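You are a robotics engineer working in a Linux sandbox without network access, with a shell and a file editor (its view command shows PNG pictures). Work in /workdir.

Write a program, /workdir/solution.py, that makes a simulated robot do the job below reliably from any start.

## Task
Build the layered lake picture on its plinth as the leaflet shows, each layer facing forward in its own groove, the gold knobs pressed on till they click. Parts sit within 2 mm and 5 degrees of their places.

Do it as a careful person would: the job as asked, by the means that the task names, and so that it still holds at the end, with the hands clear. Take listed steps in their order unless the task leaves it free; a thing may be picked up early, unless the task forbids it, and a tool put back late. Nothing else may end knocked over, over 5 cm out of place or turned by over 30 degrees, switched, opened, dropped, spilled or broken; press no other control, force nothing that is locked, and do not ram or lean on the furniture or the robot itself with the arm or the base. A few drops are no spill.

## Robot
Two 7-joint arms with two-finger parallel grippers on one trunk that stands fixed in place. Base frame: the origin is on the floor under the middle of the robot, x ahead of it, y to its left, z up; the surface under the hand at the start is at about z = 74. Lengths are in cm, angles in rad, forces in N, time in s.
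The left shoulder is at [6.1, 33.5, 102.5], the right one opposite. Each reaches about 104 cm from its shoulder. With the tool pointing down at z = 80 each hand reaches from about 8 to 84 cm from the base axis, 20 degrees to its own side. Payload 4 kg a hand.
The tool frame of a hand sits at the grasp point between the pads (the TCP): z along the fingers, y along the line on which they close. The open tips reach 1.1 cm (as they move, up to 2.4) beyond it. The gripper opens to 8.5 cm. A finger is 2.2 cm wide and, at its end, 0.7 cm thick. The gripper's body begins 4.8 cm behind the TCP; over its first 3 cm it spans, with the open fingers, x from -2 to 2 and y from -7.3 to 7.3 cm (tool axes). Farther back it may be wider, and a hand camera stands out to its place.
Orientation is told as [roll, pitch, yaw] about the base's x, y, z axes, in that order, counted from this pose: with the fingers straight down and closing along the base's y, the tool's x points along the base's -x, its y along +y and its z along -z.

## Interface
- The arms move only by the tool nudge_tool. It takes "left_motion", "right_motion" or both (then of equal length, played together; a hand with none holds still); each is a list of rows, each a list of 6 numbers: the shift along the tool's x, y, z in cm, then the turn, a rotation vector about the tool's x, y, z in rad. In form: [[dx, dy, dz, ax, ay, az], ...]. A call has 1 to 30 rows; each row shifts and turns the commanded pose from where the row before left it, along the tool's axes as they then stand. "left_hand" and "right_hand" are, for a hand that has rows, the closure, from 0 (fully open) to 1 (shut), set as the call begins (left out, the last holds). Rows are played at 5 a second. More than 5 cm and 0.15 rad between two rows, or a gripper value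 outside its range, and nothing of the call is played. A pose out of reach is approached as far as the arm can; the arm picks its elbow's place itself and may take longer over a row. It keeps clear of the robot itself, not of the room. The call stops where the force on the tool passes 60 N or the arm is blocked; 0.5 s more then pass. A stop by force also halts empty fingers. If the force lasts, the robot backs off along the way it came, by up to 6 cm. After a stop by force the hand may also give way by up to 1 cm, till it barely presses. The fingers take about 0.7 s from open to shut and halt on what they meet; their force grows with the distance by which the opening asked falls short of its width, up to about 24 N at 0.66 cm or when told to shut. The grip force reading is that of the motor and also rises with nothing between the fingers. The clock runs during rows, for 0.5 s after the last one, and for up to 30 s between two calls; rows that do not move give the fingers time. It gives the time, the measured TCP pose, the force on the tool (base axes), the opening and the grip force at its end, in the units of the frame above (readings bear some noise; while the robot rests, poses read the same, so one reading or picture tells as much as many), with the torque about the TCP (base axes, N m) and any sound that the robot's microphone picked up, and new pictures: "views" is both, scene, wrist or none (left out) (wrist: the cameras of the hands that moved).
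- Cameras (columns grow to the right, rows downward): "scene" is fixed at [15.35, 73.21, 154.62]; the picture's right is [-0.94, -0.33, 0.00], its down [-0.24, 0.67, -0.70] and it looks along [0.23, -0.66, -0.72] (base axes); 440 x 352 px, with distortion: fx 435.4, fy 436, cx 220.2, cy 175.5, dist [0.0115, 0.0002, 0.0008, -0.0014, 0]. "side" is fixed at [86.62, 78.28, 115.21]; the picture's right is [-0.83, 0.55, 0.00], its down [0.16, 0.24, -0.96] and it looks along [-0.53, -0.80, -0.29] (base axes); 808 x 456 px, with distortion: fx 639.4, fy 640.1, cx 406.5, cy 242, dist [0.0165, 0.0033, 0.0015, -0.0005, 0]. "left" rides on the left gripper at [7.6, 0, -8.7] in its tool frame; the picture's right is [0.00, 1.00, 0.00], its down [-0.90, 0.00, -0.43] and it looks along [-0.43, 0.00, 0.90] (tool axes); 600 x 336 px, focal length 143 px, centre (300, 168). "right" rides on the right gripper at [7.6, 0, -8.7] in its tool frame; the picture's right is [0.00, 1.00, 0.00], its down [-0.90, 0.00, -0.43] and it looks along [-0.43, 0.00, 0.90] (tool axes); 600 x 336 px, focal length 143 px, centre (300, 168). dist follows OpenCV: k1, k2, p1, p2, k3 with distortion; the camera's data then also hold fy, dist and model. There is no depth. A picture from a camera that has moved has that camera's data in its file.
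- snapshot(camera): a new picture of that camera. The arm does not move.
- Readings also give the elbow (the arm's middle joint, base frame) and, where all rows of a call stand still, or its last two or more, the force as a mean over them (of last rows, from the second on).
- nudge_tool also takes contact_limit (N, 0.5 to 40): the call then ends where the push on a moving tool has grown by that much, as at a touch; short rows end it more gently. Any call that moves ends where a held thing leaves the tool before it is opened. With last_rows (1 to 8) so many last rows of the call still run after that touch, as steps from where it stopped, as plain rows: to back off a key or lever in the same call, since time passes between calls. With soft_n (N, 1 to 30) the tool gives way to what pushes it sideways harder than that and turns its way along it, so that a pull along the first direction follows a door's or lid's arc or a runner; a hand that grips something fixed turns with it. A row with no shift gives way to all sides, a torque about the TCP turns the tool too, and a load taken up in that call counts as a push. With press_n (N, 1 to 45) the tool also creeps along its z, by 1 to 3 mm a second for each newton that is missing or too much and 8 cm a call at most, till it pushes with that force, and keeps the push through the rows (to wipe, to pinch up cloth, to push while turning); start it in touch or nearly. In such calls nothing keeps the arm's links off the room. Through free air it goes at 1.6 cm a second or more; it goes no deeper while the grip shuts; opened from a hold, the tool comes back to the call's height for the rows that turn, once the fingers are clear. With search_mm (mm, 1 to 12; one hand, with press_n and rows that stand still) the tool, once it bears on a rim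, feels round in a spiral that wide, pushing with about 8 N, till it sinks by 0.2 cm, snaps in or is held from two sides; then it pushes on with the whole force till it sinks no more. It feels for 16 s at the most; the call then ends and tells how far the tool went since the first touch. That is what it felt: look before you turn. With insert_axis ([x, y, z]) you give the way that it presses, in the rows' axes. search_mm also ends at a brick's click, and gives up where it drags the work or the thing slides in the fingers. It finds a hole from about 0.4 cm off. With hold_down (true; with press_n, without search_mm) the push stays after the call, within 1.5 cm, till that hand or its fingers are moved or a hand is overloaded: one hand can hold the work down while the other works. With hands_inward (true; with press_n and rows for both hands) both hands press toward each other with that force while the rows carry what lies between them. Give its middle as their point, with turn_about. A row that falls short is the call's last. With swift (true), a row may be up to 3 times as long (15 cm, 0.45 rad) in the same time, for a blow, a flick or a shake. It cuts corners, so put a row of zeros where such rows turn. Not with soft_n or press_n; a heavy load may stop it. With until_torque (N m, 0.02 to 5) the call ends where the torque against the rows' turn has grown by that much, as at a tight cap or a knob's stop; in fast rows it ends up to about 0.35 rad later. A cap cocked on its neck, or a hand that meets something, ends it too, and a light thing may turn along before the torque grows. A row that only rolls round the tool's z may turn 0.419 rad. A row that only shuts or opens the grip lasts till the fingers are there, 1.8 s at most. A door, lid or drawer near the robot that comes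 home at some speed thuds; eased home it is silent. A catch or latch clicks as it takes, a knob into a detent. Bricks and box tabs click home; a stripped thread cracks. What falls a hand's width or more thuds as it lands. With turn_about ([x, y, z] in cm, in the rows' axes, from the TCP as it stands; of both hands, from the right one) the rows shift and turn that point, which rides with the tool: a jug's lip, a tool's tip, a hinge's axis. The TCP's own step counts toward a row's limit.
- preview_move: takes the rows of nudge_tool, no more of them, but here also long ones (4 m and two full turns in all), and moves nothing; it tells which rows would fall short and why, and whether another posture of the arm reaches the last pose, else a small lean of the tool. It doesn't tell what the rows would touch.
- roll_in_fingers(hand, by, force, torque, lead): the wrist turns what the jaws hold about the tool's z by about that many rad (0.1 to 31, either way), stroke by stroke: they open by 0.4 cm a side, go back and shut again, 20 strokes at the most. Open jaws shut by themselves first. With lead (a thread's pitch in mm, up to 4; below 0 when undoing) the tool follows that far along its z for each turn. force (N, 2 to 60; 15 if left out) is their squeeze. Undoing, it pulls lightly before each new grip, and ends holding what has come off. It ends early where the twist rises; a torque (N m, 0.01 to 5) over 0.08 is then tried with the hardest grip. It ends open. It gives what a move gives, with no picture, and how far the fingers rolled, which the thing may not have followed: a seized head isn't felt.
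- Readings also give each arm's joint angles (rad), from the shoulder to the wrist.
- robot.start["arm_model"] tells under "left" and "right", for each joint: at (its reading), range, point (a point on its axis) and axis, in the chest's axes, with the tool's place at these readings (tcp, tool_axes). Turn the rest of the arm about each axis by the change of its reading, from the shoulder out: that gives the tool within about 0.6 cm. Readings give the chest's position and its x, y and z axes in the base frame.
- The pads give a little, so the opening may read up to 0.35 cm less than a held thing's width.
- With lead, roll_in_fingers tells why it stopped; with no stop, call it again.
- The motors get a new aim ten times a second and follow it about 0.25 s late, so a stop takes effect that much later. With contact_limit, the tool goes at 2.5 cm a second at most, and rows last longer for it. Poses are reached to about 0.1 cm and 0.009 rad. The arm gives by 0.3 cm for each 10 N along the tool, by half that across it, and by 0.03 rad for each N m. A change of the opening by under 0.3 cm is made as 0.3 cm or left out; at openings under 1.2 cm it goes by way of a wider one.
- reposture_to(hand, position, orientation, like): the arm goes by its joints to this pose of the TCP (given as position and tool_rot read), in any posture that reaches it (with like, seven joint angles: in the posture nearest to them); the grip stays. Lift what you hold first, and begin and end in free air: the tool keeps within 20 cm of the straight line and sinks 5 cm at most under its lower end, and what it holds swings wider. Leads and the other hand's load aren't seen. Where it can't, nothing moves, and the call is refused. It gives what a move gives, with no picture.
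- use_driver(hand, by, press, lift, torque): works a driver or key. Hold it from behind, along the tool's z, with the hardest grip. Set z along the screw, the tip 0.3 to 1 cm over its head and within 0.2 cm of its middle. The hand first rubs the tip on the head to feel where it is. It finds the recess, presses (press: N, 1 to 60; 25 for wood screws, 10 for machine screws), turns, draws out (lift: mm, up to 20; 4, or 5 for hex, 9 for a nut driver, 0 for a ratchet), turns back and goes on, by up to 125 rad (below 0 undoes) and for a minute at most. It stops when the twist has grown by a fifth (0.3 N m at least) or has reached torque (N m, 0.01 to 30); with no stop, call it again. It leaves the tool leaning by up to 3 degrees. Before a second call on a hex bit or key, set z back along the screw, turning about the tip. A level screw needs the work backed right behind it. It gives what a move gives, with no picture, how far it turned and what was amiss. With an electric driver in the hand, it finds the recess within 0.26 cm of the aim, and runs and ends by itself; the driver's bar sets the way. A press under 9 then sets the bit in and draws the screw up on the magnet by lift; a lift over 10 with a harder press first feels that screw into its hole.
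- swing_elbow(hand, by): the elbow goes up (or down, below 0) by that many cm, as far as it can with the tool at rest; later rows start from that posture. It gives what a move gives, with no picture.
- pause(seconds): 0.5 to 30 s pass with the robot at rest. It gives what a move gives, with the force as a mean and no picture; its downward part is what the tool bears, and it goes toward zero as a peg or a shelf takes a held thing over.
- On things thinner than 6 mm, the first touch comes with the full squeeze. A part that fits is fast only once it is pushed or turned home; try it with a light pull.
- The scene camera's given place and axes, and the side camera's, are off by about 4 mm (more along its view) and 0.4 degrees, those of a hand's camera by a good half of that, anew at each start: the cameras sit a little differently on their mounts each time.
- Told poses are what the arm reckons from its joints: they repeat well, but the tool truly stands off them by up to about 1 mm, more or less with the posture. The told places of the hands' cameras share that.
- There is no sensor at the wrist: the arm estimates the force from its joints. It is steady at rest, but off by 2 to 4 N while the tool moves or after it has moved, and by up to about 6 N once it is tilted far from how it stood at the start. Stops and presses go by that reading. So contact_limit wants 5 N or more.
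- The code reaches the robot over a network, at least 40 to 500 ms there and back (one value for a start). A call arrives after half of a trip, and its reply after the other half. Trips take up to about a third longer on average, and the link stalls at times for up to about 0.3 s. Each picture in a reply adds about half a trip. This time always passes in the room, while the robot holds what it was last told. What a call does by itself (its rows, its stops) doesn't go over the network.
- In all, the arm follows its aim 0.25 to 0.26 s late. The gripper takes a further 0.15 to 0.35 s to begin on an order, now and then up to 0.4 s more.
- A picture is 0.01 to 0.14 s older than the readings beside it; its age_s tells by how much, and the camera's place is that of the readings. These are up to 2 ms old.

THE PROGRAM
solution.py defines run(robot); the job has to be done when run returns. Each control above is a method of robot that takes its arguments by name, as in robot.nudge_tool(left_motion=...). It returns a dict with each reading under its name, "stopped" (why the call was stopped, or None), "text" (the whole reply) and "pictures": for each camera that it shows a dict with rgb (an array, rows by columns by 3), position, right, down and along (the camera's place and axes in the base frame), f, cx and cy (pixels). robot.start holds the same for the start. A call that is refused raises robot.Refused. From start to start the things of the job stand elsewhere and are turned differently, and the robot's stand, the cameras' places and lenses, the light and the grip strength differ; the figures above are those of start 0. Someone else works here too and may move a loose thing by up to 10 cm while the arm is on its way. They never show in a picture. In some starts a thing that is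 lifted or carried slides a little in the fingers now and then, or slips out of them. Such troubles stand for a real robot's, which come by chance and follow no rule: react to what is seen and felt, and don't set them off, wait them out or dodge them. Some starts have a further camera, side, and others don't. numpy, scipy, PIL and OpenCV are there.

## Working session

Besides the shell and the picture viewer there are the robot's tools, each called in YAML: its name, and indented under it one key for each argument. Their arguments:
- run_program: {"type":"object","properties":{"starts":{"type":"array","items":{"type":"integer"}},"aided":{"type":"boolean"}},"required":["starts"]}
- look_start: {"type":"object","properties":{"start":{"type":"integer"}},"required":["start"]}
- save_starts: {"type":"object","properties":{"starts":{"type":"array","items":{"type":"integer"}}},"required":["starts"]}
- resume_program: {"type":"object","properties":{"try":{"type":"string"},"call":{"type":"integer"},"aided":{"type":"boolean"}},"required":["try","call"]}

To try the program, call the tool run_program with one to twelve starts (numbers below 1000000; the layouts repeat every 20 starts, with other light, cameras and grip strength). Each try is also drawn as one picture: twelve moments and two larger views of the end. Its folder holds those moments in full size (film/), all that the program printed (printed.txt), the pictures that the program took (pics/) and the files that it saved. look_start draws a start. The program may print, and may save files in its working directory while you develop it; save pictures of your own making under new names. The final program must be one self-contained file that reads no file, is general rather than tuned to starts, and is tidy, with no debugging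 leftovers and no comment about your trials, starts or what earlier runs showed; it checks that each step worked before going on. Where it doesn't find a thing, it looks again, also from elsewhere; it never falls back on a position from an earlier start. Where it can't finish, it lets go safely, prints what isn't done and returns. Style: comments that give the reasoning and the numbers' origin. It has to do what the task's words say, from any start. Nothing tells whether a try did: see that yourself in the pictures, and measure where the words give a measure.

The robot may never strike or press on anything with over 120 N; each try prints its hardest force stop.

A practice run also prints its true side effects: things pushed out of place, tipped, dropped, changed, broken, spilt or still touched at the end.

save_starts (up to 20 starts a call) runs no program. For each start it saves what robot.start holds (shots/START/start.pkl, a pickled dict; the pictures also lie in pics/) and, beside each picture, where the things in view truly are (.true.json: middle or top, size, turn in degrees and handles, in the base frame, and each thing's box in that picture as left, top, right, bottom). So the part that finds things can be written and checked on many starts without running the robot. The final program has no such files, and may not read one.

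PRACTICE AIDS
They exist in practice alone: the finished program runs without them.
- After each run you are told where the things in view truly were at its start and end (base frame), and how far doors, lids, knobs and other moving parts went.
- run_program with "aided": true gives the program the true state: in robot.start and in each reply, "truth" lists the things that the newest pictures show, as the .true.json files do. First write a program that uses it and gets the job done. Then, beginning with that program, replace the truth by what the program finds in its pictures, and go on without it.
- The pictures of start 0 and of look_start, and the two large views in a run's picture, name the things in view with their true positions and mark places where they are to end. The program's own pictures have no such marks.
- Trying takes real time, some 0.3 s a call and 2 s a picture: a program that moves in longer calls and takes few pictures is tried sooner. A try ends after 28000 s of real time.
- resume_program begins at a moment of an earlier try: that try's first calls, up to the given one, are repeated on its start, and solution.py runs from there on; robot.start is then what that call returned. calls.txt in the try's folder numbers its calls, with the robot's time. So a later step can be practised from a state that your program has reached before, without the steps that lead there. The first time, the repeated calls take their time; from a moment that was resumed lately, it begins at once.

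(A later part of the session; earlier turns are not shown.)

```bash
cd /workdir; sed -n 271,510p src/m_builder.py; cat src/n_rescue.py
```

```text
    def fetch(self, hand, kind, seats, from_kit):
        """Take a big part in a grip that will do at one of its seats. Returns the hand that has it, and how."""
        return self.rescue(kind, seats) if self.astray else (hand, from_kit(hand, kind, seats))

    def set_side(self, hand):
        # The far one first, so that the second needn't pass over it.
        slots = [flat(sign * SLOT[0], SLOT[1], 0, np.pi * (sign > 0)) for sign in (-1, 1)]
        slot = max((slot for slot in slots if not any(np.allclose(slot.p, pose.p) for pose, *_ in self.built)),
                   key=lambda slot: np.linalg.norm((self.plinth * slot).p - self.board.p))
        hand, held = self.fetch(hand, Side(), [slot], self.take_side)
        hand.safe = max(hand.safe, CLEAR + 9)
        hand.move((hand.aim.raised(2.4), 0.8))
        if not any(self.plug_side(hand, slot, held) for _ in range(2)):
            raise Trouble("the side's tenon doesn't go into its slot")
        self.right_side(hand, slot, held)
        self.built.append((slot, *SIDE_BOX))
        self.spare = []
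        self.marks.append((slot, top_edges))

    def plug_side(self, hand, slot, held):
        """Bring the held side's tenon into its slot. Returns whether it went in."""
        # The pads hold 3 cm of the side, so it may hang up to that much lower than it was taken.
        self.hover(hand, lambda plinth: (plinth * slot * held.inv).raised(TENON + 3.3), held, *SIDE_BOX)
        seat, height = self.plinth * slot, 3.3
        for _ in range(3):
            # A touch beside the slot tells how far it has slid.
            home = seat * held.inv
            hand.move(hand.aim.raised(0.5), home.shifted(0.5 * seat.R[:, 0]).raised(TENON + height))
            rim = hand.touch(home.p[2] + TENON - 0.6)
            slide, height = rim - home.p[2] - TENON, 0.7
            note("  rim %.2f" % slide)
            if abs(slide) < 0.25:
                break
            view = hand.look()
            held = view.tool.inv * (view.tool * held).raised(-slide)
            held = slid_in_pads(view, held, held_side_edges, PANEL[2] - 1, 0.5)
        fed = hand.feed(home, rim, rim - TENON + 0.1, pattern(0.13, 0.35))
        hand.move(hand.aim.raised(0 if fed else 2))
        return fed

    def right_side(self, hand, slot, held):
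        """Press the side home and let go. A tenon can wedge with the side leaning; then it is set upright."""
        width, grip = hand.width, held.inv
        for _ in range(3):
            hand.press(10)
            hand.let_go(min(width + 2, 7.4), 6)
            hand.move(camera_over((self.plinth * slot).p, TOP + 15, hand.aim.yaw - np.pi))
            view = hand.look()
            if not self.track_plinth(view, load=(view.tool.inv * self.plinth * slot, *SIDE_BOX)):
                self.seek_plinth(hand)
            seat = self.plinth * slot
            _, fit = refine([view], seat, top_edges, [0.3, 0.6, 0.1, 0, 0, 0.01], (10, 5, 2, 1.5))
            note("  side top", view.index, fit.x[:3], fit.count, fit.sought)
            if fit.share < 0.4:
                raise Lost("the side doesn't stand in its slot")
            if abs(fit.x[1]) < 0.25:            # the ribs' bevels take up 0.3 cm
                return
            self.take(hand, seat * Pose([0, 0, 0.1], turn([-fit.x[1] / PANEL[2], 0, 0])), grip, width)
            hand.origin = None
            hand.check(hand.play(hand.line((seat * grip).raised(0.1), 0.15)))
        raise GiveUp("a side sticks aslant in its slot")

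    # ---- the layers

    def read_rack(self, hand):
        """Find the rack, and by their colours which layer stands in which slot."""
        views, self.rack_board = self.board_views(hand, self.rack_board)
        slots = list(self.rack.values()) or range(-3, 4)
        pose, fit = find_rack(views, slots, self.rack_board)
        if fit < 0.3:
            raise Trouble("the layers aren't to be seen in their rack")
        self.rack_pose = pose
        if not self.rack:
            tints = [layer_tint(views, pose * Pose([0, RACK_PITCH * k, 0])) for k in slots]
            costs = np.array([[layer.unlike(seen) for seen in tints] for layer in LAYERS])
            _, chosen = linear_sum_assignment(costs)
            note("rack", pose.p, np.degrees(pose.yaw), fit, chosen, costs[np.arange(7), chosen])
            self.rack = {layer: slots[k] for layer, k in zip(LAYERS, chosen)}

    def stand(self, layer):
        return self.rack_pose * Pose([0, RACK_PITCH * self.rack[layer], 0])

    def take_layer(self, hand, kind, grooves):
        if self.rack:
            self.last = self.stand(kind)
        if not self.rack_sure:
            self.read_rack(hand)
        self.last = layer = self.stand(kind)
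        self.rack_sure = False
        grip, width = self.easiest_grip(hand, kind, layer, grooves)
        for looks in range(3):
            over = camera_over(layer.p, layer.p[2] + LAYER[2] + 15.5, (layer * grip).yaw - np.pi)
            hand.travel(over * Pose([0.3, 0, 0]), hand.aim.p[2] if looks else CLEAR, 1.7)
            view = hand.look()
            fits = [(*refine([view], layer * leaning(lean), layer_edges, [0.6, 0.4, 0.3, 0.003, 0.002, 0.04], (7, 7, 3, 1.5)), lean)
                    for lean in (0, 1, -1)]
            layer, fit, lean = max(fits, key=lambda found: found[1].share - 0.15 * abs(found[2]))
            layer = flat(*layer.p[:2], TABLE + BOARD[2], layer.yaw)
            note(kind.name, view.index, fit.x[:3], np.degrees(fit.x[3:]), fit.error[:2], fit.count, fit.sought, lean or "")
            if fit.share < 0.5:
                break
            if fit.share > 0.8 and fit.error[0] < 0.06:
                self.rack_pose, self.rack_sure = layer * self.stand(kind).inv * self.rack_pose, True
                return self.take(hand, layer * leaning(lean), grip, width)
        raise Trouble("the %s isn't where it was" % kind.name)

    def set_layer(self, hand, kind):
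        groove = Pose([0, SLOT[1] + GROOVE_PITCH * (3 - LAYERS.index(kind)), 0])
        hand, held = self.fetch(hand, kind, [groove], self.take_layer)
        hand.safe = max(hand.safe, CLEAR + 8.5)
        hand.move((hand.aim.raised(1.6), 0.8))
        # From beside the plinth, best from behind, the lower corner shows against the table and the frame is in sight.
        lookout = self.easiest(hand, [Pose([0, y, PANEL[2] + 3.5]) for y in (7.5, -7.5)],
                               lambda pose: [self.plinth * pose * held.inv], [0, 50])
        seen, along = None, 0.0
        for across in (0, 0, 0, 0.15, -0.15, 0, 0.3, -0.3, 0.15, -0.15, 0, 0):
            view = self.hover(hand, lambda plinth: plinth * lookout * held.inv, held, *LAYER_BOX)
            # From one picture to the next, even the least turn in the pads shows.
            before, seen = seen, slid_in_pads(view, seen or held, layer_corner, LAYER[2] - 0.5, 0.001, 0)
            held = seen * before.inv * held if before else slid_in_pads(view, held, layer_corner, LAYER[2] - 0.5, 0.001)
            end = self.slide_in(hand, self.plinth * groove * Pose([along, across, 0]), held)
            if end is None:
                break
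            along, hand.safe = np.clip(along - 0.2 * end, -0.6, 0.6), hand.aim.p[2]      # the mouth is 0.55 cm too wide
        else:
            raise Trouble("the %s doesn't slide in" % kind.name)
        self.seat_layer(hand, self.plinth * groove, kind.name)
        del self.rack[kind]
        self.built.append((groove, *LAYER_BOX))
        hand.move(hand.aim.raised(4))
        self.track_plinth(hand.look())

    @staticmethod
    def slide_in(hand, seat, held):
        """Lower a layer into its grooves. If it won't go, draw it out and tell which end met something (-1, 0, 1)."""
        home = seat * held.inv
        # The fingers are thicker than the gap to the last layer, so they stop just over its top.
        tips = home([[-1.1, 0, finger_reach(0)], [1.1, 0, finger_reach(0)]])[:, 2].min()
        hand.move(home.raised(PANEL[2] + 3.5))
        # 4 N on a corner turn the layer in the pads. The force reading misses that, but the arm's give shows it.
        gives = []
        for height in (PANEL[2] + 1.2, PANEL[2] - 0.55, PANEL[2] - 1.2, TOP + 0.1 - tips):
            goal = hand.aim.at_height(home.p[2] + height)
            stopped = hand.advance(goal, 0.5, 8)
            gives.append(np.r_[hand.pose.p[2] - goal.p[2], turn_of(hand.pose.R @ goal.R.T) @ seat.R[:, 1]])
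            lag, tilt = gives[-1] - gives[0]
            note("  give %.2f %.2f" % (lag, np.degrees(tilt)), stopped)
            if stopped or (lag > 0.14 and len(gives) < 4):
                note("  blocked", hand.pose.p - home.p)
                hand.move((home.at_height(max(hand.pose.p[2], home.p[2] + PANEL[2]) + 0.5), 1.5), home.raised(PANEL[2] + 3.5))
                return -np.sign(tilt) * (abs(tilt) > 0.003)
        return None

    @staticmethod
    def seat_layer(hand, seat, name):
        """Let the layer run down its last 3 cm. If the shutting fingers still meet it, they push it down."""
        hand.play([hand.aim] * 2, 1.3)
        hand.origin, hand.safe = None, CLEAR
        if hand.grip(0) < 0.12:
            return
        tool = hand_down(hand.aim.p, hand.aim.yaw - np.pi)
        hand.move(hand.aim.raised(4), tool.raised(4), opening=1.3)
        for _ in range(3):                      # it wedges like a drawer, so the higher end has to give first
            ends = [seat([x, 0, LAYER[2]]) for x in (-4.5, 4.5)]
            heights = []
            for end in ends:
                heights.append(hand.feel(tool, end, -0.1, 3.8))
                hand.move(hand.aim.at_height(tool.p[2] + 4))
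            note("  ends", heights)
            if max(heights) < 0.25:
                return
            hand.feel(tool, ends[int(np.argmax(heights))], -0.1, 3.8)
            hand.press(15)
            hand.move(hand.aim.at_height(tool.p[2] + 4))
        raise GiveUp("the %s sticks in its grooves" % name)

    # ---- the top plate

    def take_plate(self, hand, kind, seats):
        self.last = self.board
        view = self.look_down(hand, self.board.p, TOP + 24)
        plate, fit = find_plate([view], footprint(self.plinth, 10, 6.4))
        if fit < 0.45:
            raise Trouble("the top plate isn't to be seen")
        plate = plate.at_height(TABLE + 2.3)
        grip, width = self.easiest_grip(hand, kind, plate, seats)
        hand.travel(plate * grip * Pose([-MOUNT.p[0] + 1, 0, -10]), CLEAR, 6.9)
        view = hand.look()
        plate, fit = refine([view], plate, plate_edges, [0.5, 0.5, 0.3, 0, 0, 0.05])
        note("plate", view.index, plate.p, fit.x[:3], np.degrees(fit.x[3:]), fit.count, fit.sought)
        if fit.share < 0.6:
            raise Trouble("the top plate isn't where it was")
        return self.take(hand, plate, grip, width)

    def find_pins(self, hand):
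        """The sides lean a little in their slots, so this gives the plinth's pose as their tops have it."""
        self.use(hand)
        view = self.hover(hand, lambda plinth: self.easiest(hand, [
            camera_over(plinth([0, SLOT[1], 0]), TOP + 15.5, plinth.yaw + yaw) for yaw in (np.pi / 2, -np.pi / 2)]))
        frame, fit = refine([view], self.plinth, self.top_marks, [0.2, 0.2, 0.05, 0, 0, 0.02], (3, 2, 1.5))
        note("  pins", view.index, fit.x[:3], np.degrees(fit.x[5]), fit.error[:2], fit.count, fit.sought)
        return frame.at_height(self.plinth.p[2]) if fit.share > 0.5 else self.plinth

    def set_plate(self, hand):
        frame = self.find_pins(hand)
        seats = [flat(0, SLOT[1], PANEL[2] + PLATE[2], yaw) for yaw in (0, np.pi)]      # it fits either way round
        hand, held = self.fetch(hand, Plate(), seats, self.take_plate)
        seat = self.easiest(hand, seats, lambda seat: [frame * seat * held.inv])
        hand.safe = max(hand.safe, CLEAR + 1)
        hand.move((hand.aim.raised(1.6), 0.8))
        # From beside the frame the plate shows against the table, and the camera sees that the pins are still there.
        middle = -0.6 * (seat * held.inv)(MOUNT.p)[0]
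        hand.travel(self.easiest(hand, [frame * Pose([middle, y, PIN + 4]) * seat * held.inv for y in (8, -11)], extra=[0, 50]), hand.safe)
        view = hand.look()
        _, fit = refine([view], frame, self.top_marks, [0.3, 0.3, 0.1, 0, 0, 0.02], boxes=lambda view: [Box(view.tool * held, *PLATE_BOX)])
        note("  pins again", view.index, fit.x[:3], np.degrees(fit.x[5]), fit.error[:2], fit.count, fit.sought)
        if fit.share < 0.4 or np.abs(fit.x[:2]).max() > 0.5:
            raise Trouble("the frame isn't where it was")
        plate, fit = refine([view], view.tool * held, held_plate_edges, [0.2, 0.1, 0.5, 0.01, 0.02, 0.01], (8, 8, 4, 2, 1.5))
        note("  held", view.index, fit.x[:3], np.degrees(fit.x[3:]), fit.count, fit.sought)
        home = frame * seat * (plate.inv * view.tool if fit.share > 0.7 else held.inv)
        hand.move(home.raised(PIN + 4))
        if not hand.feed(home, home.p[2] + PIN + 0.1, home.p[2] - 0.2, pattern(0.12, 0.3)):
            raise Trouble("the top plate doesn't go on the pins")
        hand.press(12)
        note("  plate depth", hand.pose.p - home.p)
        if hand.pose.p[2] > home.p[2] + 0.4:
            raise Trouble("the top plate didn't go down over the pins")
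        hand.let_go(6.9, 6)
        self.built.append((seat, *PLATE_BOX))
        self.marks = [(seat, fitted_plate_edges)]
        self.track_plinth(hand.look())

    # ---- big parts that have fallen

    def furniture(self):
        """What the gripper has to keep off at all times, the table aside."""
        x, y, z = PLINTH
        # The leaflet leans back by some 30 degrees from a foot that lies 16 cm or more beyond the boards' middle.
        leaflet = Pose([self.leaflet_x, self.plinth.p[1], TABLE], turn([0, 0.5, 0]))
        return [Box(leaflet, [0, -32, 0], [30, 32, 32]),
                Box(self.plinth, [-x, -y, -z], [x, y, 0]),
                *(Box(self.rack_pose * Pose([0, RACK_PITCH * k, 0]), *RAILS) for k in range(-3, 4)),
                *(Box(board, np.negative(BOARD), [*BOARD[:2], 0]) for board in (self.board, self.rack_board)),
                Box(Pose([0, self.right.chain.wall, 0]), [0, -50, 0], [150, 0, 200]),
                *(Box(Pose(hand.chain.points[1]), [-9, -9, -40], [9, 9, 10]) for hand in (self.left, self.right))]

    def standing(self, kind, part):
        """The big parts but this one. A layer on which it lies has been pushed over as far as its slot allows."""
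        boxes = [Box(self.plinth * pose, low, high) for pose, low, high in self.built] + self.spare
        boxes += [Box(self.plinth * pose, [-0.4, -0.4, 0], [0.4, 0.4, PANEL[2] + PIN]) for pose, *_ in self.built[:2]]
        if not self.rack and len(self.built) < 3:
            return boxes + [Box(self.rack_pose, [-8, -13, 0], [8, 13, LAYER[2]])]
        for stand in (self.stand(layer) for layer in self.rack if layer is not kind):
            rim = stand.inv(part(border(kind.box, 0, 0.5)))
            across = np.sign(rim[:, 1].mean())
            touched = Box(Pose(), *LAYER_BOX).distance(rim).min() < 0.2
            boxes.append(Box(stand * leaning(across * touched), *LAYER_BOX))
        return boxes

    def seek(self, kind):
        """Find a big part that lies anyhow. Returns its pose, the pictures and their stains."""
        leaflet, *wooden = self.furniture()[:9]
        # What may have the part's colour is left out, and so is the floor before the table's edge.
        alike = [leaflet, Box(Pose([self.board.p[0] - 21, 0, TABLE]), [-200, -200, -1], [0, 200, 0.5])]
        alike += [Box(self.plinth * pose, low, high) for pose, low, high in self.built[:2]]
        if not isinstance(kind, Layer):
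            alike += self.standing(kind, self.last) + wooden * isinstance(kind, Plate)
        last = self.last(kind.middle)
        for place in [last] + sorted((self.board.p, self.plinth.p, self.rack_board.p), key=lambda p: np.linalg.norm(p - last)):
            for height, radius in ((22, 20), (17, 5)):
                hand, views = self.left if place[1] > 0 else self.right, []
                self.use(hand)
                for yaw, shift in ((0, -11), (0, 11), (np.pi / 2, 11), (np.pi / 2, -11)):
                    with suppress(Awkward):
                        views.append(self.look_down(hand, place + about_z(yaw) @ [0, shift, 0], TOP + height, [yaw, yaw + np.pi]))
                stains = [stain(view, kind, alike) for view in views]
                pose, cost = find_fallen(views, stains, kind, place, radius)
                note("  sought", kind.name, len(views), pose(kind.middle), "tilt %.0f cost %.2f" % (tilt_of(pose), cost))
                place = pose(kind.middle)
                if cost > 0.3 or len(views) < 2:
                    break
            else:
                pose, fit = refine(views, kind.faced(pose, views, self.last), kind.edges, [0.3] * 3 + [0.06] * 3, (3, 2, 1.5))
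                self.last = kind.on_table(pose)
                note("  found", views[-1].index, self.last(kind.middle), "tilt %.0f yaw %.0f" % (tilt_of(self.last), np.degrees(self.last.yaw)), fit.count, fit.sought)
                return self.last, views, stains
        raise Trouble("the %s isn't to be seen" % kind.name)

    def handover(self, giver, kind, grip, seats):
        """How the other hand can take a part over: (a cost, the part's pose, that hand's grip).

        The hands meet high before the robot in a V, each coming from its own side.
        """
        taker, options = self.other(giver), [(np.inf, None, None)]
        toward = np.sign(taker.chain.points[1][1]) * Y
        for other in kind.usual:
            a, b = grip.pose.R[:, 2], other.pose.R[:, 2]
            room = min(box.distance(other.pose(np.r_[BODY, other.fingers])).min() for box in hand_boxes(grip.pose, grip.width))
            if abs(a @ b) < 0.6 and room > 0.8 and self.fits(taker, kind, other, seats):
                R = np.c_[toward, -UP, np.cross(UP, toward)] @ np.array([unit(a - b), unit(a + b), unit(np.cross(a, b))])
                for yaw in (0, 0.4, -0.4):
                    part = Pose([46, 0, TOP + 22], about_z(yaw) @ R) * Pose(-kind.middle)
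                    effort = self.effort(giver, [part * grip.pose]) + self.effort(taker, [part * other.pose * BACK, part * other.pose])
                    options.append((0.1 * effort + 3 * max(3 - room, 0) + 2 * abs(yaw) + other.flaw, part, other))
        return min(options, key=lambda option: option[0])

    def plan_rescue(self, kind, part, views, stains, boxes, seats):
        """The hand and the grip with which to pick a part up, and the handover if one is needed."""
        def hole(points):           # judged from the two pictures that show them most squarely
            seen = [(abs(unit(part.inv(view.camera.p) - points[0])[1]), view.sample(view.pixels(part(points))[None], pixels).min())
                    for view, pixels in zip(views, stains)]
            return min([away for _, away in sorted(seen) if not np.isnan(away)][-2:], default=0) > 0.5

        ground, furniture, options = Ground(views, part(border(kind.box, 0.5))), self.furniture(), []
        for grip in kind.usual + kind.others(hole):
            tool = part * grip.pose
            if tool.R[2, 2] > -0.25 or not self_clear(tool):
                continue
            fingers, body = tool(grip.fingers - [0, 0, SLACK]), tool(BODY)
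            if clearance(body, boxes) < 0.5 or clearance(fingers, furniture) <= 0:
                continue
            # The standing parts are light and give way, so the fingers may graze one if there is no better way.
            crowd = sum(np.maximum(margin - box.distance(points), 0).sum()
                        for box in boxes for points, margin in ((fingers, 0.35), (body, 1.2)))
            tried = sum(np.linalg.norm(miss.p - tool.p) < 1.5 and miss.R[:, 2] @ tool.R[:, 2] > 0.9 for miss in self.misses)
            options.append((grip.flaw + 10 * crowd + 0.3 * ground.occupied(fingers) + 15 * (1 + tool.R[2, 2]) + 30 * tried, grip))
        best = (np.inf, None)
        for (cost, grip), hand in product(sorted(options, key=lambda option: option[0]), (self.left, self.right)):
            tool = part * grip.pose
            if cost < best[0] and hand.chain.ceiling(tool) > CLEAR:
                cost += 0.1 * self.effort(hand, [tool * BACK, tool])
                if grip in kind.usual and self.fits(hand, kind, grip, seats):
                    best = min(best, (cost, hand, grip, None), key=lambda way: way[0])
                elif cost < best[0]:
                    more, *handover = self.handover(hand, kind, grip, seats)
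                    best = min(best, (cost + more, hand, grip, handover), key=lambda way: way[0])
        if best[1] is None:
            raise Trouble("the %s can't be gripped as it lies" % kind.name)
        note("  plan cost %.1f" % best[0], best[1].side, best[2].pose.p, best[2].pose.R[:, 2], best[2].width, "tilt %.0f" % (180 - tilt_of(part * best[2].pose)), best[3] and kind.usual.index(best[3][1]))
        return best[1:]

    def take_up(self, hand, kind, part, grip, boxes):
        """Measure a big part from nearby, and grip it along the tool's axis. Returns its pose in the tool's frame."""
        views, hull = [], np.r_[BODY, grip.fingers]
        for y in (5, -5, 0):
            way = [part * grip.pose * BACK * Pose([0, share * y, 0]) for share in (1, 0.6, 0.3)]
            if not y or (self.effort(hand, way) < np.inf and all(clearance(pose(hull), boxes) > 1 for pose in way)):
                hand.travel(way[0], 0 if views else CLEAR + 8, grip.opening)
                views.append(hand.look())
        part, fit = refine(views, part, kind.edges, [0.3] * 3 + [0.04] * 3, (8, 4, 2, 1.5), lambda view: boxes)
        note("  near", len(views), views[-1].index, fit.x[:3], np.degrees(fit.x[3:]), fit.error[:3], fit.count, fit.sought)
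        if fit.share < 0.4:
            raise Trouble("the %s isn't where it was" % kind.name)
        hand.move(part * grip.pose * Pose([0, 0, -5]))
        return self.close_on(hand, part, grip.pose, grip.width, SLACK + 0.2)

    def rescue(self, kind, seats):
        """Pick a big part up from wherever it lies. Returns the hand that has it in a usual grip, and how."""
        part, views, stains = self.seek(kind)
        boxes = self.furniture() + self.standing(kind, part)
        hand, grip, handover = self.plan_rescue(kind, part, views, stains, boxes, seats)
        taker = self.other(hand)
        if handover and taker not in self.calibrated:
            self.use(taker)
        self.use(hand)
        self.misses.append(part * grip.pose)
        held = self.take_up(hand, kind, part, grip, boxes)
        hand.safe = CLEAR + 12
        hand.move((hand.aim.raised(3), 0.6))
        if not handover:
            return hand, held
        hand.travel(handover[0] * held.inv, hand.safe)
        self.parked.discard(taker)
        held = self.take_up(taker, kind, *handover, hand_boxes(hand.aim, grip.width))
        # Should the part not go in, it is set down before the plinth.
        self.last = Pose(self.plinth.p * [1, 1, 0] + [-15, 0, TABLE - 1], self.plinth.R @ seats[0].R)
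        taker.origin = self.last * held.inv, taker.origin[1]
        taker.safe, self.active = hand.safe, taker
        hand.let_go(grip.opening, 0)
        hand.move((hand.aim * BACK, 2))
        self.park(hand)
        return taker, held
```

```bash
cd /workdir; cat src/o_small.py
```

```text
    # ---- knobs and roses

    def obstacles(self):
        """What the gripper has to keep off once the frame is built; the frame comes first."""
        return [Box(self.plinth * Pose([0, SLOT[1], 0]), [-PLATE[0], -PANEL[1], 0], [PLATE[0], PANEL[1], PANEL[2] + PLATE[2]]),
                *self.furniture(), *(Box(self.plinth * seat, [-1, -1, 0], [1, 1, height]) for seat, height in self.crowns)]

    def close_looks(self, hand, point, taken):
        """Pictures of a point from three sides and from 15 cm up; from sides other than those already taken."""
        boxes, hull = self.obstacles(), np.r_[BODY, finger_points(6, 7)]
        options, extra = [], []
        for z in (15, 20, 24):
            for yaw in np.arange(12) * np.pi / 6:
                poses = [camera_over(point + about_z(yaw) @ [x, y, 0], point[2] + z, yaw) for x, y in ((2, -8), (-7, 0), (2, 8))]
                poses = [pose for pose in poses if clearance(pose(hull), boxes) > 1.2 and self.effort(hand, [pose]) < np.inf
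                         and not any(box.hides(pose(MOUNT.p), point[None], 1.3)[0] for box in boxes[:1])]
                ways = [pose for a, b in zip(poses, poses[1:]) for pose in hand.line(b, 2, a)]
                if len(poses) > 1 and all(clearance(pose(hull), boxes) > 0.8 for pose in ways):
                    options.append(poses)
                    extra.append(z + 6 * (3 - len(poses)) + sum(8 * np.cos(yaw - view.tool.yaw) ** 2 for view in taken[:1]))
            if sum(len(poses) == 3 for poses in options) > 4:
                break
        try:
            poses = self.easiest(hand, options, lambda poses: poses, np.array(extra))
        except Trouble:
            return []
        self.approach(hand, poses[0], 7.0)
        views = [hand.look()]
        for pose in poses[1:]:
            hand.move(pose)
            views.append(hand.look())
        return views

    def approach(self, hand, goal, opening=None):
        """Go to a pose: low, if the way there is free, else over the frame."""
        low = max(min(hand.aim.p[2], goal.p[2] + 4), goal.p[2], TABLE + 8)
        way, hull = hand.route(goal, low, hand.aim, hand.q), np.r_[BODY, finger_points(2, 7), [[0, 0, 5]]]
        boxes = self.obstacles()
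        free = way and all(clearance(pose(hull), boxes) > 1.5 for pose in way[0] if pose.p[2] >= low - 0.01)
        hand.travel(goal, low if free else hand.safe, opening)

    def inspect(self, hand, kind, point):
        """Look closely at a spot. Returns the pose of the part there and the ground round it, or None."""
        views = []
        for _ in range(3):
            views += self.close_looks(hand, point, views)
            outlines = [o for o in (Outline(view, point, kind, hand.table) for view in views) if 1.5 < o.area < 7]
            if len(outlines) < 2 or (kind is not PinkRose and (goldness(outlines) > 0) != (kind is Knob)):
                note("  not", kind.name, point, len(outlines), len(outlines) > 1 and goldness(outlines))
                return None
            pose, cost, lead = pose_small(outlines, kind, point)
            note("  small", kind.name, views[-1].index, pose([0, 0, 1 if kind is Knob else 1.3]), pose.R[:, 2], "cost %.2f lead %.2f" % (cost, lead))
            point = pose([0, 0, kind.middle])
            if cost > 2.2:                # not the same in all pictures: it may have been moved meanwhile
                views = []
            elif lead > 0.3 or len(views) > 3:
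                # What rests on a level top has that top's height, which is known better than it is seen.
                gap = LEVELS - lowest(pose, kind)
                gap = gap[np.abs(gap).argmin()]
                pose = pose.raised(gap * (-0.2 < gap < 0.45))
                return pose, Ground([outline.view for outline in outlines] + [self.overview], pose(kind.solid * [1.25, 1.25, 1]))
        return None

    def locate(self, hand, kind):
        """Find a loose part of this kind, from one high place after another."""
        middle = (self.plinth.p[:2] + self.board.p[:2]) / 2
        places = [middle + [-4, 0], middle + [8, 0], self.plinth.p[:2] + [-8, 14], self.plinth.p[:2] + [8, 12],
                  self.board.p[:2] + [-8, -14]]
        tried = []
        for place in [None] * (self.overview is not None) + places:
            if place is not None:
                self.overview = self.look_down(hand, place, TOP + 26, [0, np.pi])
            for point in small_spots(self.overview, kind, self.obstacles()[:1], middle):
                taken = tried + self.emptied * (place is None) + [(self.plinth * seat).p for seat, _ in self.crowns]
                if not 12 < point[0] < self.leaflet_x + 3 or any(np.linalg.norm((point - other)[:2]) < 2 for other in taken):
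                    continue
                found = self.inspect(hand, kind, point)
                if found:
                    self.emptied.append(point)
                    return found
                tried.append(point)
            if place is not None:
                self.emptied = []
        raise Awkward("no loose %s is to be seen" % kind.name)

    def lookout(self, kind, tool):
        """Where the hand stops to look, on its way to this pose at a seat."""
        if kind is Knob:                # the camera right above the pin
            return (tool * Pose(-MOUNT.p * [1, 1, 0])).raised(3.5)
        return tool.shifted(self.plinth.R @ [0, -3.5, PEG + 2.2])       # the rose out of the hole's way

    def plan_carry(self, hand, kind, part, ground, goals, doubt):
        """How to carry a round part to one of the goals: (pick, put, grip), or None.

        The tool leans against the part's axis; about that axis it is free to turn, at both ends.
        At most doubt points of the gripper may lie where the pictures leave open if there is room.
        """
        boxes, best = self.obstacles(), (np.inf, None)
        fingers, wide = finger_points(kind.width, kind.width + 1.2), finger_points(kind.width, kind.width + 2) * [1.4, 1, 1]
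        spins = [flat(0, 0, 0, yaw) for yaw in np.radians(np.arange(0, 360, 20))]
        seat = self.plinth.inv(goals[0].p)
        seat = abs(seat[0]) < PLINTH[0] and abs(seat[1]) < PLINTH[1]

        def ends(places, grip, seat):
            found = []
            for place in (place * spin for place in places for spin in spins):
                tool = place * grip
                if tool.R[2, 2] > -np.cos(0.9) or abs(tool.R[2, 1]) > 0.35:
                    continue
                ceiling = min(map(hand.chain.ceiling, [tool, self.lookout(kind, tool)] if seat else [tool]))
                rise = ceiling - max(tool.p[2], TOP * seat)
                room = clearance(tool(BODY), boxes) if rise > 5 else 0
                q = hand.chain.posture(tool.raised(2), margin=0.25) if room > 0.7 and self_clear(tool) else None
                if q is not None and (seat or ground.occupied(tool(BODY)) <= doubt / 8):
                    cost = 4 * max(abs(q[6]) - 2.2, 0) + 30 * bool(q[2]) + 30 * (1 + tool.R[2, 2]) + 20 * abs(tool.R[2, 1])
                    crowd = 0 if seat else ground.occupied(tool(wide))
                    cost += 60 * sum(np.linalg.norm(miss.p - tool.p) < 2 and abs(miss.R[:, 1] @ tool.R[:, 1]) > 0.9
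                                     and miss.R[:, 2] @ tool.R[:, 2] > 0.95 for miss in self.misses)
                    found.append((cost + 6 * max(2 - room, 0) + 0.3 * max(10 - rise, 0) + 0.3 * crowd, q[6], place))
            return found

        def free(ends, grip, seat):
            return [end for end in ends for points in [(end[2] * grip)(fingers)]
                    if clearance(points, boxes) > 0.12 and (seat or ground.occupied(points) <= doubt)]

        tilts = np.radians([tilt_of(part), tilt_of(goals[0])])
        families = [(30 * (1 - np.cos(abs(lean) - tilts)).max(), round_grips(kind, lean))
                    for lean in np.radians(sorted(np.arange(-172.5, 181, 7.5), key=abs))
                    if np.abs(abs(lean) - tilts).max() < 0.9]
        if kind is Knob and np.abs(np.cos(tilts)).max() < 0.1:
            families += [(0, end_grips(yaw)) for yaw in (0, np.pi)]
        for least, grips in families:
            if not grips or least + 8 * grips[0][0] > best[0]:
                continue
            picks = ends([part], grips[len(grips) // 3][1], False)
            puts = ends(goals, grips[len(grips) // 3][1], seat) if picks else []
            for flaw, grip in grips if puts else []:
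                if 8 * flaw > best[0]:
                    break
                starts = free(picks, grip, False)
                pairs = [(a[0] + b[0] + 8 * flaw + 0.7 * abs(a[1] - b[1]) + 0.5 * abs(a[1] - hand.q[6] - hand.q[2]), (a[2], b[2], grip))
                         for b in (free(puts, grip, seat) if starts else []) for a in starts]
                best = min([best] + pairs, key=lambda option: option[0])
        return best[1]

    def take_small(self, hand, kind, part, grip):
        self.approach(hand, (part * grip).raised(3.5), kind.width + 1.2)
        shift = seen_shift(hand, hand.look(), kind, part)
        note("  before grip", shift)
        if shift is None or np.linalg.norm(shift) > 0.6:
            raise Trouble("the %s isn't where it was" % kind.name)
        self.misses.append(part * grip)
        held = self.take(hand, part, grip, kind.width, frail=kind is not Knob)
        self.misses.pop()
        hand.safe = CLEAR + 2
        hand.move((hand.aim.raised(2), 0.7))
        return held

    def free_spot(self, hand, heir, point, shunned):
        """A place near the point with bare, level ground all round, that the hand reaches and that suits the heir."""
        colours = self.overview.colours
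        bare = np.where(footprint(self.board, BOARD[0] + 1, BOARD[1] + 1),
                        *(plan(self.overview, ground, TABLE + 0.4) > 0.5 for ground in (colours.plain, colours.table)))
        on = footprint(self.board, BOARD[0] - 3, BOARD[1] - 3)
        off = ~footprint(self.board, BOARD[0] + 3, BOARD[1] + 3) & ~footprint(self.rack_board, BOARD[0] + 3, BOARD[1] + 3)
        room = ndimage.distance_transform_edt(ndimage.binary_closing(bare)) * CELL * (on | off)

        def distance(other):
            return np.linalg.norm(GRID - other[:2], axis=-1)

        for other in shunned:
            room[near(other, 6)] = 0
        cost = (0.2 * distance(point) + np.abs(distance(heir.chain.points[1]) - 40) + 8 * np.maximum(6 - room, 0)
                + 3 * np.maximum(distance(hand.chain.points[1]) - 64, 0)
                + 2 * np.maximum(np.abs(distance(self.plinth.p) - 28) - 6, 0) + 2 * np.maximum(34 - GRID[..., 0], 0)
                + 2 * np.maximum(GRID[..., 0] + 12 - self.leaflet_x, 0) + 10 * ~on + 1000 * (room < 2.5))
        at = np.unravel_index(cost.argmin(), cost.shape)
        if room[at] < 2.5:
            raise Trouble("there is no free place on the table")
        return np.r_[GRID[at], TABLE + BOARD[2] * on[at]]

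    @staticmethod
    def resting(kind, spot, tilt, heading):
        pose = along(tilted(tilt, heading))
        return pose.shifted(spot - [*pose([0, 0, kind.middle])[:2], lowest(pose, kind) - 0.05])

    def put_down(self, hand, kind, goal):
        """Set a held knob or rose down, the tool at this pose, and draw back."""
        hand.travel(goal.raised(2.2), hand.safe)
        hand.touch(goal.p[2])
        hand.let_go(kind.width + 0.9, 4)

    def plan_step(self, hand, kind, part, ground, goal, shunned):
        """The next carry, (pick, put, grip), and the hand that is to go on from there; None if it ends at the goal."""
        def carry(hand, part, goals):
            return self.plan_carry(hand, kind, part, ground, goals, doubt) if goals else None

        def lying(part):                # only a standing knob can be held deep enough in the pads for its pin
            return kind is Knob and tilt_of(part) > 20

        def onward(hand, part):
            return carry(hand, part, [self.resting(kind, spots[hand], 0, 0) if lying(part) else goal])

        here, other = part([0, 0, kind.middle]), self.other(hand)
        shunned.append(here)
        spots = {heir: self.free_spot(hand, heir, here, shunned) for heir in (hand, other)}
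        for doubt in (0, 8, 32):
            way = onward(hand, part)
            if way:
                return way, hand if lying(part) else None
            if all(np.linalg.norm(here - point) > 2 for point in self.passed_on) and onward(other, part):
                self.passed_on.append(here)
                raise Awkward("the %s is easier for the other hand" % kind.name)
            for heir, spot in spots.items():
                for tilt in kind.rests:
                    rests = {heading: self.resting(kind, spot, tilt, heading) for heading in range(0, 360 if tilt else 1, 45)}
                    way = carry(hand, part, list(rests.values())) and carry(hand, part, [
                        rest for heading, rest in rests.items() if onward(heir, self.resting(kind, spot, min(tilt, 90), heading))])
                    if way:
                        return way, heir
        raise Awkward("the %s can't be gripped as it lies" % kind.name)

    def fetch_small(self, hand, kind, goal):
        """Pick up a part in a grip that will do at the goal; one that lies awkwardly is first turned over."""
        found, shunned = self.locate(hand, kind), []
        for _ in range(4):
            (pick, put, grip), heir = self.plan_step(hand, kind, *found, goal, shunned)
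            note("  way", heir and heir.side, put.p, "lean %.0f pick %.0f put %.0f" % (180 - tilt_of(grip), 180 - tilt_of(pick * grip), 180 - tilt_of(put * grip)), grip.R[2, 0] < 0, grip.inv([0, 0, np.mean(kind.flank)]))
            held = self.take_small(hand, kind, pick, grip)
            if heir is None:
                return held, put
            self.put_down(hand, kind, put * held.inv)
            self.emptied = [point for point in self.emptied if np.linalg.norm(point - put.p) > 4]
            if heir is not hand:
                raise Awkward("the %s is easier for the other hand" % kind.name)
            found = self.inspect(hand, kind, put([0, 0, kind.middle]))
            if found is None:
                raise Trouble("the %s has rolled away" % kind.name)
        raise Awkward("the %s can't be gripped as it lies" % kind.name)

    def place_knob(self, hand, seat):
        """Put a knob loosely over its pin. Returns the tool's pose there and the middle of the knob's top."""
        top = Pose([0, SLOT[1], PANEL[2] + PLATE[2]])
        held, put = self.fetch_small(hand, Knob, self.plinth * seat)
        grip = (self.plinth * seat).inv * put * held.inv
        # The frame has some play on the plinth, so the pin is found from the plate, seen from right above it.
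        view = self.hover(hand, lambda plinth: self.lookout(Knob, plinth * seat * grip), held, [-1, -1, 0], [1, 1, 3.5])
        plate, fit = refine([view], self.plinth * top, fitted_plate_edges, [0.15, 0.15, 0.03, 0, 0, 0.01], (3, 1.5))
        note("  plate", view.index, fit.x[:3], np.degrees(fit.x[5]), fit.error[:2], fit.count, fit.sought)
        home = plate * top.inv * seat * grip
        depth = PIN - PLATE[2]
        # A touch off the pin's middle tells how far the knob has slid in the pads.
        aside = home.shifted(0.35 * home.R[:, 1])
        hand.move(aside.raised(3.5), aside.raised(depth + 2))
        rim = hand.touch(home.p[2] + depth - 0.25)
        note("  rim %.2f" % (rim - home.p[2] - depth))
        # The hole has under 1 mm of play and the arm scatters by half that, so the nearest places get two goes.
        if not hand.feed(home, rim, max(rim - depth, home.p[2]) + 0.2, pattern(0.11, 0.25) + pattern(0.1, 0.42)):
            raise Trouble("the knob doesn't go on its pin")
        middle = np.r_[(hand.pose * held).p[:2], (self.plinth * seat).p[2] + Knob.height]
        hand.let_go(Knob.width + 0.8, 3.5)
        return home, middle

    def set_knob(self, hand, sign):
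        seat = Pose([sign * SLOT[0], SLOT[1], PANEL[2] + PLATE[2]])
        tool, middle = self.place_knob(hand, seat)
        # The pads would slide along the knob before it clicks, so their tips press it home.
        for _ in range(2):
            high = hand.feel(tool, middle, 0.7)
            note("  top %.2f" % high)
            if high < -0.35:
                raise Trouble("the knob isn't on its pin")
            clicked = any(hand.press(force) for force in (16, 22, 30))
            note("  pressed", clicked, hand.pose.p - tool.p)
            hand.move(hand.aim.raised(4))
            if clicked:
                self.crowns.append((seat, Knob.height))
                return
        raise GiveUp("the knob doesn't click")

    def set_rose(self, hand, kind, sign):
        seat = Pose([sign * ROSE_HOLE[0], ROSE_HOLE[1], -PEG])
        # The pads reach past the flower for a surer hold; the rose drops the last 0.55 cm by itself.
        held, put = self.fetch_small(hand, kind, (self.plinth * seat).raised(0.55))
        grip = (self.plinth * seat).inv * put.raised(-0.55) * held.inv
        view = self.hover(hand, lambda plinth: self.lookout(kind, plinth * seat * grip),
                          held, [-1.2, -1.2, -1], [1.2, 1.2, kind.height])
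        plinth, fit = refine([view], self.plinth, plinth_edges, [0.15, 0.15, 0.03, 0, 0, 0.01], (3, 1.5), self.boxes)
        note("  front", view.index, fit.x[:3], np.degrees(fit.x[5]), fit.error[:2], fit.count, fit.sought)
        home = plinth * seat * grip
        # A touch beside the hole tells how far the rose has slid in the pads.
        aside = home.shifted(-sign * plinth.R[:, 0])
        hand.move(aside.raised(PEG + 2.2))
        rim = hand.touch(home.p[2] + PEG - 0.25)
        note("  rim %.2f" % (rim - home.p[2] - PEG))
        end = max(rim - PEG, home.p[2] + 0.55) + 0.05
        if not hand.feed(home, rim, end, [np.zeros(3)]):
            hand.press(9, 2, search_mm=4)
            note("  search", hand.pose.p - home.p, "%.2f %.2f" % (rim - hand.pose.p[2], rim - end))
            if hand.pose.p[2] > rim - 0.6 * (rim - end) and not hand.feed(home, rim, end, pattern(0.11, 0.4)):
                raise Trouble("the %s doesn't go into its hole" % kind.name)
        hand.let_go(kind.width + 0.6, 3)
        high = hand.feel(home, (plinth * seat)([0, 0, kind.height]), 0.7)
        note("  rose top %.2f" % high)
        if high > 0.15:
            hand.press(8)
            note("  pressed", hand.pose.p - home.p)
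        hand.move(hand.aim.raised(4))
        if high < -0.35:
            raise Trouble("the %s isn't in its hole" % kind.name)
        self.crowns.append((seat, kind.height))

    # ---- the whole job

    def recover(self, hand):
        """After a failed step: put back what the hand holds, and take the hand up."""
        if hand.origin and hand.width > 0.15:
            place, opening = hand.origin
            try:
                self.park(self.other(hand))
                hand.travel(place.raised(5), hand.safe)
            except Trouble:
                place = place.at_height(TABLE + 2.5)        # then wherever it is, but set down, not dropped
            hand.touch(place.p[2])
            hand.let_go(opening, 4)
        hand.origin, hand.safe, self.overview = None, CLEAR, None
        # Where the other arm or a joint's stop is in the way, the hand rises nearer to its own side.
        inward = unit((hand.chain.points[1] + [36, 0, 0] - hand.aim.p) * [1, 1, 0])
        for shift in (0, 5, 10):
            with suppress(Awkward):
                pose = hand.aim.shifted(shift * inward)
                return hand.move(pose.at_height(max(pose.p[2], min(CLEAR, hand.chain.ceiling(pose)))))

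    def attempt(self, step, hand, *arguments):
        """Do a step; where it fails, start it afresh. A knob or rose may then go to the other hand."""
        self.last, self.astray, self.active = None, False, hand
        for tries in range(9):
            try:
                note("==", step.__name__, [getattr(a, "name", a) for a in arguments], hand.side, hand.robot.n, "t%.0f" % hand.robot.t)
                if not self.astray:
                    self.use(hand)
                return step(hand, *arguments)
            except FAILURES as why:
                reason = why
                note("!!", step.__name__, why, hand.robot.n, traceback.format_exc()[-400:] * (not isinstance(why, Trouble)))
                print("!!", step.__name__, why)
                # A big part that has fallen, or has failed twice from its place in the kit, is sought anew.
                if self.last and isinstance(why, Lost):
                    self.last = self.active.pose * self.active.held
                self.astray = bool(self.last and (self.astray or tries or isinstance(why, Lost)))
                with suppress(*FAILURES):
                    self.active.look()
                    self.recover(self.active)
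                if step in (self.set_knob, self.set_rose) and isinstance(why, Awkward):
                    hand = self.other(hand)
        raise GiveUp(reason)

    def build(self):
        right, left = self.right, self.left
        steps = [("the look at the kit", self.survey, right),
                 ("the first side", self.set_side, right),
                 ("the second side", self.set_side, right),
                 *(("the " + layer.name, self.set_layer, left, layer) for layer in LAYERS),
                 ("the top plate", self.set_plate, right),
                 ("the left knob", self.set_knob, right, -1),
                 ("the right knob", self.set_knob, right, 1),
                 ("the green rose", self.set_rose, right, GreenRose, 1),
                 ("the pink rose", self.set_rose, right, PinkRose, -1)]
        for number, (_, *step) in enumerate(steps):
            try:
                self.attempt(*step)
            except GiveUp as why:
                print("Stopped: %s. Not done: %s." % (why, ", ".join(name for name, *_ in steps[number:])))
                break
        else:
            print("The lake picture is built.")
        for hand in (self.left, self.right):
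            with suppress(*FAILURES):
                self.park(hand)
```

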